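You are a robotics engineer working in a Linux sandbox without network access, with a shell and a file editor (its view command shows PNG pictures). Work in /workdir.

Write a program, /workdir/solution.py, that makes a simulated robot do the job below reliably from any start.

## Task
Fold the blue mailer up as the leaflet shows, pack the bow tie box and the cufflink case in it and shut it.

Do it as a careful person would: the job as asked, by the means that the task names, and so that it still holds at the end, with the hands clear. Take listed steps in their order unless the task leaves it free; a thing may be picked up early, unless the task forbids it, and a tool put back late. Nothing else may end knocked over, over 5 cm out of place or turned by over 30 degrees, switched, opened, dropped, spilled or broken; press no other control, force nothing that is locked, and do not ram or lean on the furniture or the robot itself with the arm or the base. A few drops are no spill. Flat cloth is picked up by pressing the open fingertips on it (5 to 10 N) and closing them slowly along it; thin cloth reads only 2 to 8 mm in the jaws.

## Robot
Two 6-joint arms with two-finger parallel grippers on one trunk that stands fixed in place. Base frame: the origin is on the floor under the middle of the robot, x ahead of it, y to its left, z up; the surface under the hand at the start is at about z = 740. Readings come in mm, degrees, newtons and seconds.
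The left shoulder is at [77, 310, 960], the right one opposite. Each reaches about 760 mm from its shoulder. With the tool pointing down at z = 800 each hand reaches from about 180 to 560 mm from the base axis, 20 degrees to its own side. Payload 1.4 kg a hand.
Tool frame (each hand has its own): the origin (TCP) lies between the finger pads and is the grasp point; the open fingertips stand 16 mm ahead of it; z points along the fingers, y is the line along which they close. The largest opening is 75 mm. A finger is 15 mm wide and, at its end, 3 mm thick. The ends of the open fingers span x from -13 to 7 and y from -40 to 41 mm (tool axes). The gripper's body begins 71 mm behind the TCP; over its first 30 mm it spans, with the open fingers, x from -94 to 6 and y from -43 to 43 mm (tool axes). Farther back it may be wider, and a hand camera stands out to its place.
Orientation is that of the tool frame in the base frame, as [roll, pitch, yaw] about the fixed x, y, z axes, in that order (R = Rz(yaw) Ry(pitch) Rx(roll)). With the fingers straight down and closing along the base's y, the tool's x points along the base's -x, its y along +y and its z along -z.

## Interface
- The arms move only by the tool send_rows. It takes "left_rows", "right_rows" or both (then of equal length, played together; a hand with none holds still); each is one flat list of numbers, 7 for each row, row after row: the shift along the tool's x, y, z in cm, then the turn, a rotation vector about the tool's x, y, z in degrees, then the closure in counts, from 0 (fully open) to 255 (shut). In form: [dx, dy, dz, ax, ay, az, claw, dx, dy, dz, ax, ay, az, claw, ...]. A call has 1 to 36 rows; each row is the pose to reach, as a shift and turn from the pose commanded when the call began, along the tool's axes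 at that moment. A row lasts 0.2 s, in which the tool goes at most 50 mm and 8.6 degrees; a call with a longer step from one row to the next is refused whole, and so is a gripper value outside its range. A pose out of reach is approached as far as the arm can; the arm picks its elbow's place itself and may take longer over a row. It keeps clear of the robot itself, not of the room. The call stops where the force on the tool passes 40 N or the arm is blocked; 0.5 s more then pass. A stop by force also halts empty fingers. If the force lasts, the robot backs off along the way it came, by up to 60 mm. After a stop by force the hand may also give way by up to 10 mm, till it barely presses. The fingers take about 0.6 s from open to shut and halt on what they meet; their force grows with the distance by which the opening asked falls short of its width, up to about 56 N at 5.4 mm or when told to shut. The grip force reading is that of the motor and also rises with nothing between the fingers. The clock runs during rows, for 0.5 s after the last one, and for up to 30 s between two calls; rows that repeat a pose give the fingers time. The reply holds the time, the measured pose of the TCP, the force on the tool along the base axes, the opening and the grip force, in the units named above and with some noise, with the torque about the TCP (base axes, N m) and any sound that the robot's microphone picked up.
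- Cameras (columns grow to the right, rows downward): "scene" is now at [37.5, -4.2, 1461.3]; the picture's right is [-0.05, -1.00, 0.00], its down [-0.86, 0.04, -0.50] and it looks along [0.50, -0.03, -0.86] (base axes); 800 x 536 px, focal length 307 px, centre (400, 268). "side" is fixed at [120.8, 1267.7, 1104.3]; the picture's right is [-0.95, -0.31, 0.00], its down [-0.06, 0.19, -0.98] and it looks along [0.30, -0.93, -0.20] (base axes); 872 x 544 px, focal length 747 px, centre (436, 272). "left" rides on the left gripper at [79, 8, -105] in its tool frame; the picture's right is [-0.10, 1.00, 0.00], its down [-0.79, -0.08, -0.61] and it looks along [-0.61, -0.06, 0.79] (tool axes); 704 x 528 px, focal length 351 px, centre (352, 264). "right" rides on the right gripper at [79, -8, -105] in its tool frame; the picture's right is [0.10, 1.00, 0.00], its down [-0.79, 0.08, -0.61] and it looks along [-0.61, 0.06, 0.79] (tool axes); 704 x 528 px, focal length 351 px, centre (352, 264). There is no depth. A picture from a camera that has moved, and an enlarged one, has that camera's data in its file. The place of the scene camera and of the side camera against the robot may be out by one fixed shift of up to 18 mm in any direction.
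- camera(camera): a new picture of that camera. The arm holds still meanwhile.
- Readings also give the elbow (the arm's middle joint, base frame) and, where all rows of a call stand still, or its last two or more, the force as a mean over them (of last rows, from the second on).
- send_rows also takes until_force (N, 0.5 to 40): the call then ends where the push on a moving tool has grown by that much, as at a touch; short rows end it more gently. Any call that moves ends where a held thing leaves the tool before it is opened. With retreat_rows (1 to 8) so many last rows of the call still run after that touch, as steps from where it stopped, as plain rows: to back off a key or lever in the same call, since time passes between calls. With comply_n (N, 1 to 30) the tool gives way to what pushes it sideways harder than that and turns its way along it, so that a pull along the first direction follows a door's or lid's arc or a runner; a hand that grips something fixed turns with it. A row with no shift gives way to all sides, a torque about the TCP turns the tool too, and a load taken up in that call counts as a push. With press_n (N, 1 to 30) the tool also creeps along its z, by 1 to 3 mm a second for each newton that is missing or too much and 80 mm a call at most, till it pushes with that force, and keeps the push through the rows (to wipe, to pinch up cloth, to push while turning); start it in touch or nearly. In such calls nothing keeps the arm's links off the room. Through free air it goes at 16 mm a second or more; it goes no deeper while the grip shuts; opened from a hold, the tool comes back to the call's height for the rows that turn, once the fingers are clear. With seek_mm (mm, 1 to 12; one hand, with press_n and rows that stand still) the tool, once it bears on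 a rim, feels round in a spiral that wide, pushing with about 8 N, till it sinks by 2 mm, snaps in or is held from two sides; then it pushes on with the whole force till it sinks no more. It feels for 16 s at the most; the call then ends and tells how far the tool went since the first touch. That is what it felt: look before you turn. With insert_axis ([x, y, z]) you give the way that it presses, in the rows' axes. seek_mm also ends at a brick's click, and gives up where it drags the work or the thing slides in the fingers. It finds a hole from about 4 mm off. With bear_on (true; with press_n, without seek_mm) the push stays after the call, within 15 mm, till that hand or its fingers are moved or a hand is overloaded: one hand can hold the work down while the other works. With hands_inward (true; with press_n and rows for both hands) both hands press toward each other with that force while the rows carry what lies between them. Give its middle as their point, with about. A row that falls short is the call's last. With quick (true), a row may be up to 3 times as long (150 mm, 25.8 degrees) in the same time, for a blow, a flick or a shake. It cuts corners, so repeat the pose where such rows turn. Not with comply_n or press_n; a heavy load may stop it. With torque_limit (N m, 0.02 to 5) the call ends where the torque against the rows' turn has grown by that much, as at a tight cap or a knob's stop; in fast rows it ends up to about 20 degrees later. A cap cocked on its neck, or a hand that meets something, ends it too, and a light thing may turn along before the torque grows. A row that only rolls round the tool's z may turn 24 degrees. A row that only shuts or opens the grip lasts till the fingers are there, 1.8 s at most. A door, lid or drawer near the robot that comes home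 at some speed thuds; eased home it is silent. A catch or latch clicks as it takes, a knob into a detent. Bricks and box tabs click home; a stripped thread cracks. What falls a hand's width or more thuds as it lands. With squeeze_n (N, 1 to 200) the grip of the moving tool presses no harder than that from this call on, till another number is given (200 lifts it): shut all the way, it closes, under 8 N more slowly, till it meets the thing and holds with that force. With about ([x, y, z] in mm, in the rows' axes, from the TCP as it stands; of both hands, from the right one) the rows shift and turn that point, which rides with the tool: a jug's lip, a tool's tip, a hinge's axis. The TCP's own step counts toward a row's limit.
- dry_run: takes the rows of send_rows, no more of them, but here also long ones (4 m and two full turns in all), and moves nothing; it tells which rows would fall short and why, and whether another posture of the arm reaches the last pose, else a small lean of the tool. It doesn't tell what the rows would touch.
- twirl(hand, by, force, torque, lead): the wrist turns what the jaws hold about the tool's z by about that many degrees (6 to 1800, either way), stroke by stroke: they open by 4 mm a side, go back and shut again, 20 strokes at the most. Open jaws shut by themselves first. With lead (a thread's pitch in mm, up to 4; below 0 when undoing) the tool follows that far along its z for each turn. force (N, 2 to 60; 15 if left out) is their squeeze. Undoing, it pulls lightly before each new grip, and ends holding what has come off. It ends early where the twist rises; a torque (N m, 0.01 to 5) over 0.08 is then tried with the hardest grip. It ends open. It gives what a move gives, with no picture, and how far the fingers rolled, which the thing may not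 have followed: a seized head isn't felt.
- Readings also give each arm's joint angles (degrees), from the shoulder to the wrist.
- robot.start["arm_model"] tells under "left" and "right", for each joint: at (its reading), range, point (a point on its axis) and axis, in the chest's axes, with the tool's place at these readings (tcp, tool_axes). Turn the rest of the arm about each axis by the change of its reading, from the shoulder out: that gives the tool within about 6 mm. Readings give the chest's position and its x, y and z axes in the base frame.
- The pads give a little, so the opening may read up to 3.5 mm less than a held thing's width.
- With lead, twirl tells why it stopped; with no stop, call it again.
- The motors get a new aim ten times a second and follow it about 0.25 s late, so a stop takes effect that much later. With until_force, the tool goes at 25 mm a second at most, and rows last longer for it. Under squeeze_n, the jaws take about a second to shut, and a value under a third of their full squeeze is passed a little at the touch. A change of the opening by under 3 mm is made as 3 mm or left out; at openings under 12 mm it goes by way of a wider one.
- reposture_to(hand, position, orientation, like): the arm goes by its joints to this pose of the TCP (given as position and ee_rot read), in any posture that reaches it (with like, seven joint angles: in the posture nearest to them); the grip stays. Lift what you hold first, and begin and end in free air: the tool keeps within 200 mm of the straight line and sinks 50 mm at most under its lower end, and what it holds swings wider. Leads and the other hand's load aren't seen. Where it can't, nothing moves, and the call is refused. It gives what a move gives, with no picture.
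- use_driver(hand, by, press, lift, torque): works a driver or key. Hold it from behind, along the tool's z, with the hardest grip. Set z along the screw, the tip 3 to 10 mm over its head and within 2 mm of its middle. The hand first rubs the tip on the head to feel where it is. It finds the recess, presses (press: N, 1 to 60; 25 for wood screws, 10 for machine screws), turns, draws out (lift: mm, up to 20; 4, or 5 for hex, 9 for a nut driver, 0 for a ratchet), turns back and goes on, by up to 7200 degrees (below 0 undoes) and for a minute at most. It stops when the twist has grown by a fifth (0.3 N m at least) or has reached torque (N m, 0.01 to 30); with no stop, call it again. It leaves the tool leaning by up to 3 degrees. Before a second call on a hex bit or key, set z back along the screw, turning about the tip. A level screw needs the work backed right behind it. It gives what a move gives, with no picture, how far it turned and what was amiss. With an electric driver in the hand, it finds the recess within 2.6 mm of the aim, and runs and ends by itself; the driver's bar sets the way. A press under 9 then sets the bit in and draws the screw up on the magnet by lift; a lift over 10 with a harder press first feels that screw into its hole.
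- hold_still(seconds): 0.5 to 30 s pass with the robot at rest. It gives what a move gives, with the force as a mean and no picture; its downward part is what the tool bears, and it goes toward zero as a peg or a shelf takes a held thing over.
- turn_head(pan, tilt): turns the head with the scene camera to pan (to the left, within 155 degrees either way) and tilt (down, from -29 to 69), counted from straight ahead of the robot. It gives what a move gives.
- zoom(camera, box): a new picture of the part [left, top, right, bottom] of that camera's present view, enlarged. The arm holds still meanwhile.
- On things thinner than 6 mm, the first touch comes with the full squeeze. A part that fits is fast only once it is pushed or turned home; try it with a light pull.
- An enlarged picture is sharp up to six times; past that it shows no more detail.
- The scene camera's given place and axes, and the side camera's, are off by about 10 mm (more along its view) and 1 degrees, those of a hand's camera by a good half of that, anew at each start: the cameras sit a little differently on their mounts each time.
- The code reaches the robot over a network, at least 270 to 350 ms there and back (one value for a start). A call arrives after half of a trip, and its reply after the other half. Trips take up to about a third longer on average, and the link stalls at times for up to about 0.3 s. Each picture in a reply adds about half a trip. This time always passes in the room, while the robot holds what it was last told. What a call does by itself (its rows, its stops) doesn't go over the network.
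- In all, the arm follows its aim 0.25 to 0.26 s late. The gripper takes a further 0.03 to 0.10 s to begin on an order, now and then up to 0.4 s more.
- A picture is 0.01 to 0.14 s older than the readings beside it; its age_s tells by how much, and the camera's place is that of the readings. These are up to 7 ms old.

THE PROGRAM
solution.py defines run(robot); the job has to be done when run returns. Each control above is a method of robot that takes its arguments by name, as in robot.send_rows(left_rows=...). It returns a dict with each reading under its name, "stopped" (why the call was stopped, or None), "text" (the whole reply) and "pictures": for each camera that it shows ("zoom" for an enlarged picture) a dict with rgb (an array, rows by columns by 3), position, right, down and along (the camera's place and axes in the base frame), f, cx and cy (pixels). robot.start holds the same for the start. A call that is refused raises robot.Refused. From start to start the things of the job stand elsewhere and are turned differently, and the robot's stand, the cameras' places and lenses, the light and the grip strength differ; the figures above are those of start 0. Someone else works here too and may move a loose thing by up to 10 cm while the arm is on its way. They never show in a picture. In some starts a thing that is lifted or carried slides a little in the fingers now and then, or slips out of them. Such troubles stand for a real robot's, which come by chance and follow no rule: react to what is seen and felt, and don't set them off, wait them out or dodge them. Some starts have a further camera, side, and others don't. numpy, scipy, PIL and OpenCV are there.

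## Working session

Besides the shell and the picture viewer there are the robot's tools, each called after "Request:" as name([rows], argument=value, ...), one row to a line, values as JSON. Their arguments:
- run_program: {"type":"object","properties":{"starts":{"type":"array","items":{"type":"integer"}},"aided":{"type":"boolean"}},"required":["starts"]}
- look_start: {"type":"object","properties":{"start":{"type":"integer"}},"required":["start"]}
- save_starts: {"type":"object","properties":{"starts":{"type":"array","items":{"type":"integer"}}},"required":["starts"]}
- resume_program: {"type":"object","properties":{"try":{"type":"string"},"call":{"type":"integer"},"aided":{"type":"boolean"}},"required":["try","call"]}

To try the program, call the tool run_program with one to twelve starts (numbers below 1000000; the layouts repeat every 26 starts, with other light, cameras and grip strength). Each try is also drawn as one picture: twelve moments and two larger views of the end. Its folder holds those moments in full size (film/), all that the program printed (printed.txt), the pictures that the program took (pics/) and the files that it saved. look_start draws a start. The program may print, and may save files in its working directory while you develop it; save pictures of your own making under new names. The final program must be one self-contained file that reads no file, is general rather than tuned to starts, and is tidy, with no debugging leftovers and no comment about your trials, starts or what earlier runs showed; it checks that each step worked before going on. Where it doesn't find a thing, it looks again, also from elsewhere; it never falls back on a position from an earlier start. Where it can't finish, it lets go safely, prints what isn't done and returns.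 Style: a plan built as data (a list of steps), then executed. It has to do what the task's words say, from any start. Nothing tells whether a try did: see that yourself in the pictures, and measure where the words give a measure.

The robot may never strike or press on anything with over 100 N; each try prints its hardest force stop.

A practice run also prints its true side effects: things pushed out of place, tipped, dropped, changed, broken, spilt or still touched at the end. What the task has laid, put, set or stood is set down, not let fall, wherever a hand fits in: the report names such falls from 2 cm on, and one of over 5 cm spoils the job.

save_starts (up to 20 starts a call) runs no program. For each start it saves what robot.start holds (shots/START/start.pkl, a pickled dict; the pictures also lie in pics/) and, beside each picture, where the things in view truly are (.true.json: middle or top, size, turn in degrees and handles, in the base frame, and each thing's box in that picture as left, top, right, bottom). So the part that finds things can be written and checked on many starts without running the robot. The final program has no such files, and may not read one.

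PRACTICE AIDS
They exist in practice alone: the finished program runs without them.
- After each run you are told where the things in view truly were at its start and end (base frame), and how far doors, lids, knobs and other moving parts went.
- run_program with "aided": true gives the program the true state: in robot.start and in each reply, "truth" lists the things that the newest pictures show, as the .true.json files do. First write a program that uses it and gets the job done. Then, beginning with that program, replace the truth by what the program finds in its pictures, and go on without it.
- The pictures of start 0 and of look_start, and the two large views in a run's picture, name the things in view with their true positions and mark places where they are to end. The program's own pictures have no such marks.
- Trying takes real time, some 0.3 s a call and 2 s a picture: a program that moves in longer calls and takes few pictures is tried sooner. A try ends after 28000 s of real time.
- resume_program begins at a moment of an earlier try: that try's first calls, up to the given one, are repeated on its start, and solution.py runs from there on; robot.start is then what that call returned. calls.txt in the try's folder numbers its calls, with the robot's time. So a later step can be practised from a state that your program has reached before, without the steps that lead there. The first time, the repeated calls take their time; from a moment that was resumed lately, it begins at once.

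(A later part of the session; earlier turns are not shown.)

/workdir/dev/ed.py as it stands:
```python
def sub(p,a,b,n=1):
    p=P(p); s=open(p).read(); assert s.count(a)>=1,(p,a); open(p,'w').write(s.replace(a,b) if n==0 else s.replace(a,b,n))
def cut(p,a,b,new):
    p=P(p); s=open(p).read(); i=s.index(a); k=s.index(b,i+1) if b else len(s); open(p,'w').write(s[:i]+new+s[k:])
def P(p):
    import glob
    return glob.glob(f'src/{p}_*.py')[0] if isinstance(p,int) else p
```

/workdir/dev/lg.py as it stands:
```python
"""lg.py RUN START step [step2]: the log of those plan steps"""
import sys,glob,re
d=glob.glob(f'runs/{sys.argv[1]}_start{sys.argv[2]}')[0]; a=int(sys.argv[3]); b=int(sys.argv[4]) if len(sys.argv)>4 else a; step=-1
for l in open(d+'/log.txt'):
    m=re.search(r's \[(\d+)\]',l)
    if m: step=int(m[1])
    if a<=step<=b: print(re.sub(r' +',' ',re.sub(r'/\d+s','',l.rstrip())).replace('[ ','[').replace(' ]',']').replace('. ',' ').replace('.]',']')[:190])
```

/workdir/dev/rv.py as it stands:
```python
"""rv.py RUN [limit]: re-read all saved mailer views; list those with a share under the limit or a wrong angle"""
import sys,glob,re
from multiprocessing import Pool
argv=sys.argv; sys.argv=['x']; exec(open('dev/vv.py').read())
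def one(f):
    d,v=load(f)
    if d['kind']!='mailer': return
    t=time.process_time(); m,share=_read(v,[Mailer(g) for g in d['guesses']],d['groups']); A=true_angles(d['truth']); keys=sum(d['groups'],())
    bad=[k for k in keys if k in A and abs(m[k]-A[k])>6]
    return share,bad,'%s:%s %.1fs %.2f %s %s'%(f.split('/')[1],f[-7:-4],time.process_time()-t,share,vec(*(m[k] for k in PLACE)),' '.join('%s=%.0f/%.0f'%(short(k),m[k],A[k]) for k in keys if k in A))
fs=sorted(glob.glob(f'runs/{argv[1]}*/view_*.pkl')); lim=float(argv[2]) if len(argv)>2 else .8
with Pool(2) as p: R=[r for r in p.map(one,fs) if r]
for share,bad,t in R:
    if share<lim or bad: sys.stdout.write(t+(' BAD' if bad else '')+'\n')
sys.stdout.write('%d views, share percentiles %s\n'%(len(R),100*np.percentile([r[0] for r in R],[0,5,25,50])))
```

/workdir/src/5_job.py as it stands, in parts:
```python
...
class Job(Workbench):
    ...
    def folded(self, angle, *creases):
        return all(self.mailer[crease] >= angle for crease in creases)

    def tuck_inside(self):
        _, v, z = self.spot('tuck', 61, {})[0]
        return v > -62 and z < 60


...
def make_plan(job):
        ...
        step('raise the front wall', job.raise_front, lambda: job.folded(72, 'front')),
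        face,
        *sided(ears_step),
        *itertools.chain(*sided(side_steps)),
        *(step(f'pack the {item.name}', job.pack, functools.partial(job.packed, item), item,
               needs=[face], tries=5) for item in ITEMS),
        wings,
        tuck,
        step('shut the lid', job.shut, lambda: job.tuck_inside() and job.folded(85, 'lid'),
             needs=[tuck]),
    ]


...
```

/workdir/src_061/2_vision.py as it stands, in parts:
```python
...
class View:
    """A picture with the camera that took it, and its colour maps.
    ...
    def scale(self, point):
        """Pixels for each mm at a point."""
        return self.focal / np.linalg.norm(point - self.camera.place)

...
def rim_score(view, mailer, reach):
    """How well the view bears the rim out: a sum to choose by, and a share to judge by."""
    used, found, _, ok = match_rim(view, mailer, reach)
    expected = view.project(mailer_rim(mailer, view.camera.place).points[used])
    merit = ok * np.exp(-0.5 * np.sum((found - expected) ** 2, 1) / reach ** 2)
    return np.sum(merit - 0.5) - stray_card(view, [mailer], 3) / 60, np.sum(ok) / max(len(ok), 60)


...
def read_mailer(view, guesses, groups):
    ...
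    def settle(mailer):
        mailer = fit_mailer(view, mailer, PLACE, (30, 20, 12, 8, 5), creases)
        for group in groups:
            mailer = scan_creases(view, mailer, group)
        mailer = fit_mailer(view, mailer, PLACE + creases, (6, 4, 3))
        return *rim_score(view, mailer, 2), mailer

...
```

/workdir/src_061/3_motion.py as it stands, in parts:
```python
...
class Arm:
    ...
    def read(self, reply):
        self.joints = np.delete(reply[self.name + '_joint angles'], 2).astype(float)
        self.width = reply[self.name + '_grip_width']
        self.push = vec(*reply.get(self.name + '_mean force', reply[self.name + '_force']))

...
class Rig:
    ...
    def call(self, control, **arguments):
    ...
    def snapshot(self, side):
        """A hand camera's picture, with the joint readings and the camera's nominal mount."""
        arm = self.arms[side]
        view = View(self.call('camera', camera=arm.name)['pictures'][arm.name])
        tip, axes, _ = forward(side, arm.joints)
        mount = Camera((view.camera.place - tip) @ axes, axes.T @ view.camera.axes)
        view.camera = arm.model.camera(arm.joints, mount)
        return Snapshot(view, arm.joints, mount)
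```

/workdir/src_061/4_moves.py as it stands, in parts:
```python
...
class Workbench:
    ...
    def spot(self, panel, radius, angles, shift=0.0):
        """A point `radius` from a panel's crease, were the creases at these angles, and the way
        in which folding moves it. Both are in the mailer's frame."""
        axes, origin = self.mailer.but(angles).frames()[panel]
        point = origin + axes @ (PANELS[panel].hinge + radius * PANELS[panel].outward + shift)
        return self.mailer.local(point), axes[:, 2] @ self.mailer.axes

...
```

View /workdir/view/s.png

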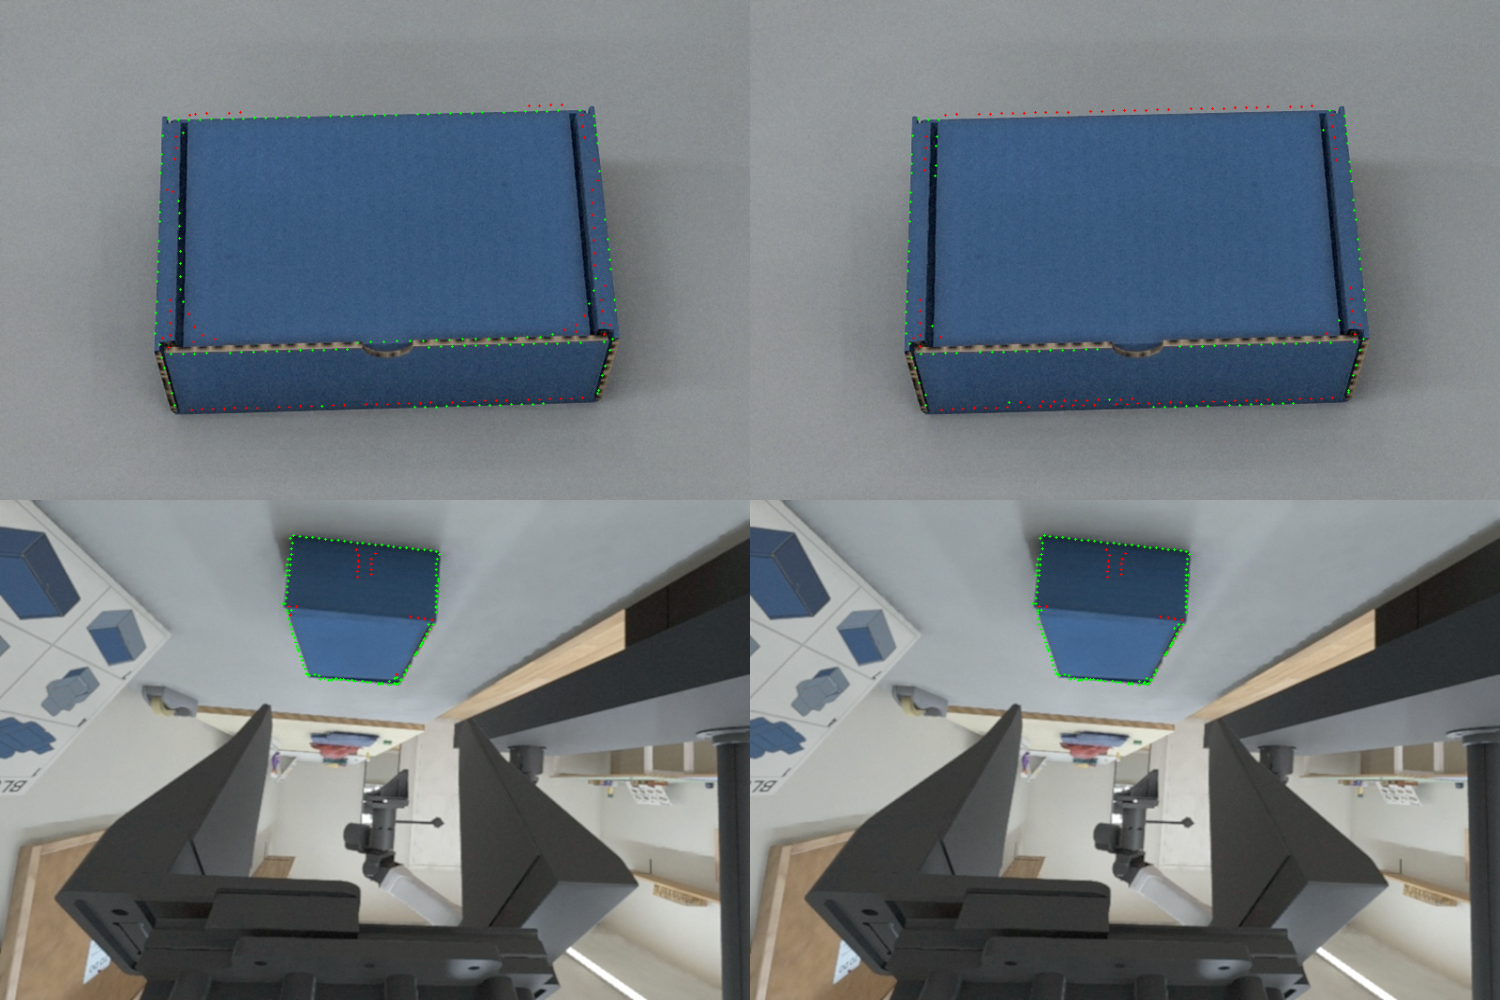

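```bash
cd /workdir && python3 - <<'E'
exec(open('dev/ed.py').read())
sub(5,"""        _, v, z = self.spot('tuck', 61, {})[0]
        return v > -62 and z < 60""","""        \"\"\"The lid stays down only with its tuck flap inside, which then cannot be seen.\"\"\"
        _, v, z = self.spot('tuck', 61, {})[0]
        return self.folded(82, 'lid') or v > -62 and z < 60""")
sub(5,"lambda: job.tuck_inside() and job.folded(85, 'lid'),\n             needs=[tuck])","lambda: job.folded(86, 'lid'), needs=[tuck])")
sub(2,"return *rim_score(view, mailer, 2), mailer","return *rim_score(view, mailer, max(2, 2 * view.scale(mailer.origin))), mailer")
sub(3,"view = View(self.call('camera', camera=arm.name)['pictures'][arm.name])","picture = self.call('camera', camera=arm.name)['pictures'][arm.name]\n        view = View(picture, horizon=self.overview.horizon)")
E
for s in 12 24; do python3 dev/lg.py 061 $s 6 | cut -c1-130; done; python3 dev/lg.py 061 24 13 14 | cut -c1-130 | tail -18;  python3 dev/lg.py 061 24 17 19 | cut -c1-170 | sed 's/M\[[^c]*bow/bow/; s/ cuf\[3.*//'
```

```text
79 [6] bend up the front wall
83  r[-42 -95.6 1.4] F[-0 -4 26] w74.7 M[390 -92 742] y-4 t0
84  r[-41.7 -73.6 16] F[2 -1 16] w37.0 F=6 M[390 -91 742] y-4 t0
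85  r[-38.7 -87.6 57] F[4 4 -0] w74.7 F=6 M[389 -90 742] y-5 t0
87 see 0.99 [390.4 -94.7 -5.2] err [1.4 -4.7 -0.2] t0 F=2/6
91  r[-42.4 -96 1.5] F[0 -4 26] w74.3 F=6 M[389 -90 742] y-5 t0
92  r[-42.4 -82.8 25.2] F[-1 -7 21] w62.5 F=48 M[389 -90 741] y-5 t0
93  r[-39.5 -87.8 60] F[2 3 -2] w74.7 F=20 M[389 -89 742] y-5 t0
95 see 0.98 [389.9 -93.8 -5.3] err [0.9 -4.8 -0.3] t0 F=19/20
69 [6] bend up the front wall
73  r[-41.8 -97.1 2.7] F[-0 -5 27] w74.6 M[392 -89 742] y-1 t0
74  r[-41.8 -75.5 17] F[2 -0 17] w39.7 F=6 M[392 -88 742] y-1 t0
75  r[-40.7 -86.5 57.8] F[7 4 -1] w74.9 F=6 M[391 -86 742] y-1 t0
77 see 0.99 [405.2 -92.3 -2] err [14.2 -6.3 -1] t0 F=2/6
81  r[-42.6 -97.2 3] F[1 -4 28] w74.6 F=6 M[391 -86 742] y-1 t0
82  r[-43.2 -84 24.8] F[-1 -5 20] w62.7 F=48 M[391 -87 741] y-1 t0
83  r[-40.2 -88.9 57.4] F[3 4 -2] w74.6 F=20 M[390 -86 742] y-2 t0
85 see 0.99 [404.7 -91.5 -2.2] err [14.7 -5.5 -0.2] t0 F=17/20
194 see 0.92 [432.9 -4.5 -90.2] err [14.9 -6.5 -0.2] t0 B=89/? lo=90/90 lt!82/69
194 [14] click the left tabs home
198  l[-92.6 -31.4 80.3] F[1 -1 -2] w0.0 lt=70 li=109 lo=90 M[418 2 741] y-90 t0
199  l[-93.9 17.2 79.2] F[1 -1 -2] w0.0 lt=70 li=109 lo=90 M[419 2 741] y-90 t0
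200  l[-93.8 -28.3 129.1] F[3 5 -0] w0.0 lt=70 li=109 lo=90 M[419 2 741] y-90 t0
202 see 0.92 [433.6 -5.2 -90.3] err [14.6 -7.2 -0.3] t0 B=87/? lo=89/? lt!82/70
206  r[54.7 -64.5 32] F[2 -0 20] w2.2 li=109 lt=69 M[419 2 741] y-90 t0
210  l[-94.5 -10.5 24.3] F[1 1 -0] w15.4 li=101 lo=90 lt=72 M[419 2 741] y-90 t0
211 !! stopped in row 2 (left hand): the held thing left the tool; the commanded pose is now the measured one
213  l[-97.2 -10.7 23.9] F[1 2 0] w9.3 li=108 lo=90 lt=72 M[420 2 742] y-90 t0
214 !! heard: click, click
214  l[-97.5 -12.2 5.8] F[-1 -1 13] w9.3 lo=90 li=99 lt=81 M[420 2 741] y-90 t0
215  l[-134.6 -8 112.9] F[2 3 -0] w30.4 lt=81 lo=90 li=98 M[420 2 742] y-90 t0
216  r[73.2 -63.8 110.9] F[0 -4 -1] w40.3 lt=81 lo=90 li=98 M[420 2 741] y-90 t0
220  l[-91.2 -30 79.8] F[-0 1 -2] w0.0 lt=85 li=95 lo=90 M[420 2 741] y-90 t0
221  l[-91.7 17.5 78.7] F[0 -1 -2] w0.0 lt=88 li=91 lo=90 M[420 1 741] y-90 t0
222  l[-91.5 -27.5 130.2] F[3 4 -0] w0.0 lt=88 li=91 lo=90 M[420 1 741] y-90 t0
226 see 0.93 [434.7 -5.6 -90.4] err [14.7 -6.6 -0.4] t0 B=86/? lo=89/? lt!82/88
257 [17] pack the bow tie box
259 item bow 1.00 [336.9 453.3 154.6] err [21.9 -3.7 -0.4] z749 t0
263  l[-0.9 -61.3 34.5] F[1 3 5] w2.2 bow[315 457 749] y155 t0
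264  l[-3 -66.4 34.7] F[2 4 2] w2.2 bow[315 457 749] y155 t0
265  l[-13.3 -73.5 118.1] F[0 -1 -2] w40.0 bow[315 457 749] y155 t0
267 see 0.82 [430.5 -7.8 -89.8] err [14.5 -6.8 -0.8] t0 B=89/? lt!82/88
269 item bow 1.00 [337 453.3 154.6] err [22 -3.7 -0.4] z749 t0
271 item bow 1.00 [337.7 452.2 -25.5] err [22.7 -4.8 -0.5] z749 t0
272  l[-461 -91.6 36.6] F[-1 -0 2] w70.1 bow[315 457 749] y155 t0
273  l[-459.3 -88.9 3.6] F[-0 1 2] w70.1 bow[315 457 749] y155 t0
274  l[-461 -88.2 3.3] F[-1 3 2] w49.0 bow[315 457 750] y155 t0
275  l[-6.8 18 47.7] F[-3 -3 2] w49.0 bow[431 11 794] y91 t23
276  l[-5.2 18.4 38.5] F[-3 -3 0] w49.0 bow[431 10 784] y91 t23
277  l[-2.9 24.2 15.7] F[-2 -4 3] w49.0 bow[437 7 762] y91 t22
278  l[-0.7 30.8 19] F[-1 -2 0] w57.0 bow[446 7 752] y91 t0
279  l[-3.3 -0.7 93.3] F[-3 -1 -4] w57.0 bow[446 7 752] y91 t0
280  l[-172.6 0 97.7] F[3 4 -1] w57.0 bow[446 7 752] y91 t0
282 see 0.81 [433.5 -8.6 -89.8] err [14.5 -6.6 -0.8] t0 B=89/? lt!82/88
284 item bow 1.00 [462.1 -0.2 90.3] err [16.1 -7.2 -0.7] z752 t0 uv [-8.3 28.7]
284 [18] pack the cufflink case
286 item cuf 1.00 [376.1 -462 90.6] err [9.1 -3 -0.4] z751 t0
288 item cuf 1.00 [375.2 -464.9 90.8] err [8.2 -5.9 -0.2] z751 t0
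289  r[454.9 -57.1 31.7] F[2 4 -1] w74.9 bow[446 7 752] y91 t0
290  r[455.2 -53.8 9] F[-1 -1 8] w74.6 bow[446 7 752] y91 t0
291  r[457.4 -52.2 8.4] F[-2 -2 11] w65.6 bow[446 7 752] y91 t0
292  r[6.3 -15.3 27.3] F[-1 0 1] w65.6 bow[446 7 752] y91 t0
293  r[9.6 -16.5 25.5] F[0 0 -1] w65.6 bow[446 7 752] y91 t0
294  r[11.1 -17.7 7.4] F[-1 0 3] w65.6 bow[446 7 752] y91 t0
295  r[10.4 -14.8 8.5] F[2 -3 2] w71.7 bow[446 6 752] y91 t0
296  r[9.9 -13.2 87.9] F[-1 2 -2] w71.7 bow[446 6 752] y91 t0
297  r[185.2 -17.3 89.2] F[-2 5 -0] w71.7 bow[446 6 752] y91 t0
299 see 0.78 [435.4 -8.7 -89.8] err [16.4 -6.7 -0.8] t0 B=90/? lt!82/88
301 item cuf 0.97 [407.3 -16.8 90.3] err [14.3 -5.8 -0.7] z754 t0 uv [8 -28.1]
301 [19] fold the wings into the box
305  r[2.2 -63.7 34.2] F[4 -5 4] w2.2 M[420 -1 743] y-89 t2
306  r[-5.8 -72.6 34.8] F[-2 3 1] w2.2 M[411 5 743] y-89 t2
307  r[0.2 -74.3 118.2] F[-1 2 -2] w40.0 T=16 M[411 6 741] y-89 t0
309 see 0.85 [426.2 -2.1 -89.6] err [14.2 -7.1 -0.6] t0 B=88/? lt!82/88
313  r[129.6 40.8 139.2] F[1 6 0] w2.2 l[-125 39.9 139.7] F[-1 6 0] w2.2 lw=18 rw=21 L=3 M[415 2 742] y-88 t0
314  r[85.1 10.9 137.1] F[3 0 1] w2.2 l[-84.8 10.2 138.1] F[-5 -4 1] w2.2 lw=90 rw=94 L=3 T=15 M[414 3 742] y-87 t0
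315  r[87.4 -18.8 101.9] F[-1 -2 4] w2.2 l[-91.1 -20 102.3] F[1 0 3] w2.2 lw=88 rw=91 M[416 7 742] y-87 t1
316  r[176.7 -50.1 131.8] F[-4 2 -5] w18.2 lw=88 L=35 T=15 rw=87 M[416 7 742] y-87 t1
318  r[-1.5 -22.2 177.9] F[-0 1 3] w0.0 T=17 lw=88 L=35 rw=87 M[416 7 742] y-87 t1
319  l[-176.7 -50.8 134] F[3 2 -2] w18.2 T=17 L=35 lw=87 rw=87 M[414 7 741] y-87 t0
321  r[0.4 -65.4 112.9] F[-1 3 2] w0.0 T=20 L=69 rw=89 lw=89 M[414 7 741] y-87 t0
322  r[0.6 -3.1 225.9] F[4 -8 -4] w0.0 T=19 lw=88 L=53 rw=88 M[414 7 741] y-87 t0
324 see 0.72 [428.8 0.1 -88.1] err [14.8 -6.9 -1.1] t0 L=56/? lw=88/88 rw=88/88 lt!82/88 li!98/91
326 see 0.71 [424.7 6.3 -87.1] err [10.7 -0.7 -0.1] t0 L=58/53 T=14/19 lt!82/88
```

```bash
cd /workdir && OMP_NUM_THREADS=1 python3 dev/rv.py 061 0.8 | cut -c5-110
```

```text
start0:260 6.6s 0.79 [436.3   7.1 -88.1] L=58/54 T=16/18
start0:277 6.9s 0.78 [441.8   8.  -87. ] L=45/40 T=67/70
start0:300 2.9s 0.90 [440.8   7.2 -86.9] L=91/91 T=101/88 BAD
start10:282 2.6s 0.91 [431.6  -1.6 -89.1] lw=83/88 rw=80/88 BAD
start10:284 6.5s 0.71 [428.7   2.6 -88.4] L=59/55 T=12/17
start10:301 5.9s 0.75 [432.2   4.1 -87.4] L=43/39 T=66/70
start10:321 12.3s 0.79 [430.3  -2.6 -87.6] 
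start10:324 6.3s 0.67 [428.4   2.  -87.9] L=92/91 T=73/88 BAD
start10:345 6.3s 0.76 [438.4   5.4 -86.8] L=92/92 T=70/88 BAD
start10:363 13.3s 0.80 [445.7   2.1 -85.8] 
start10:366 6.7s 0.69 [443.4   6.8 -86.2] L=92/92 T=71/88 BAD
start10:387 5.9s 0.75 [450.2   7.9 -85.1] L=92/92 T=82/88 BAD
start10:399 6.1s 0.73 [450.3   8.3 -85.1] L=92/92 T=72/88 BAD
start10:420 3.0s 0.91 [455.    0.9 -84.6] L=91/92 T=75/88 BAD
start10:442 2.7s 0.91 [463.5   1.6 -83.1] L=91/92 T=99/88 BAD
start10:454 2.6s 0.93 [463.6   1.6 -82.8] L=91/91 T=104/88 BAD
start12:324 2.8s 0.87 [413.3   2.  -87.5] L=94/91 T=72/88 BAD
start12:347 3.1s 0.87 [419.9   2.6 -87. ] L=91/92 T=74/88 BAD
start12:366 12.4s 0.78 [429.   -1.6 -85.8] 
start19:282 6.2s 0.75 [422.6   3.6 -89.1] L=57/53 T=11/17
start19:299 6.2s 0.69 [424.9   4.3 -89.2] L=44/39 T=67/70
start19:318 5.9s 0.69 [419.9   4.1 -88.9] L=90/91 T=40/88 BAD
start19:335 5.9s 0.78 [406.5  -0.3 -84.4] L=95/91 T=71/88 BAD
start19:356 2.8s 0.82 [413.5   1.1 -82.9] L=95/92 T=71/88 BAD
start19:377 2.7s 0.90 [425.9  -5.8 -81.2] L=91/92 T=77/88 BAD
start19:404 13.2s 0.79 [437.4   1.8 -79.4] 
start19:406 2.9s 0.91 [434.9  -2.4 -80.2] L=94/91 T=101/88 BAD
start24:115 4.6s 0.73 [402.  -89.1  -1. ] F=85/84 lfe=-0/-1 rfe=-1/-1
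start24:326 6.3s 0.71 [424.6   6.5 -86.9] L=57/53 T=14/19
start24:343 6.0s 0.69 [426.8   6.8 -86.5] L=44/40 T=68/71
start24:363 5.7s 0.71 [423.9   6.1 -86.2] L=94/91 T=82/88 BAD
views, share percentiles [67.1 72.7 84.1 91.4]
```

```bash
cd /workdir && wc -l src/* && ls dev
```

```text
  222 src/1_geom.py
  486 src/2_vision.py
  290 src/3_motion.py
  505 src/4_moves.py
  464 src/5_job.py
 1967 total
clear.py
dbg.py
e1.py
e2.py
ed.py
fake.py
full.py
hid.py
hid2.py
lg.py
lib0.py
m.py
mk.py
mk.sh
montage.py
off.py
rect.py
ri.py
rv.py
show.sh
sum.py
v.py
vt.py
vv.py
x.py
```

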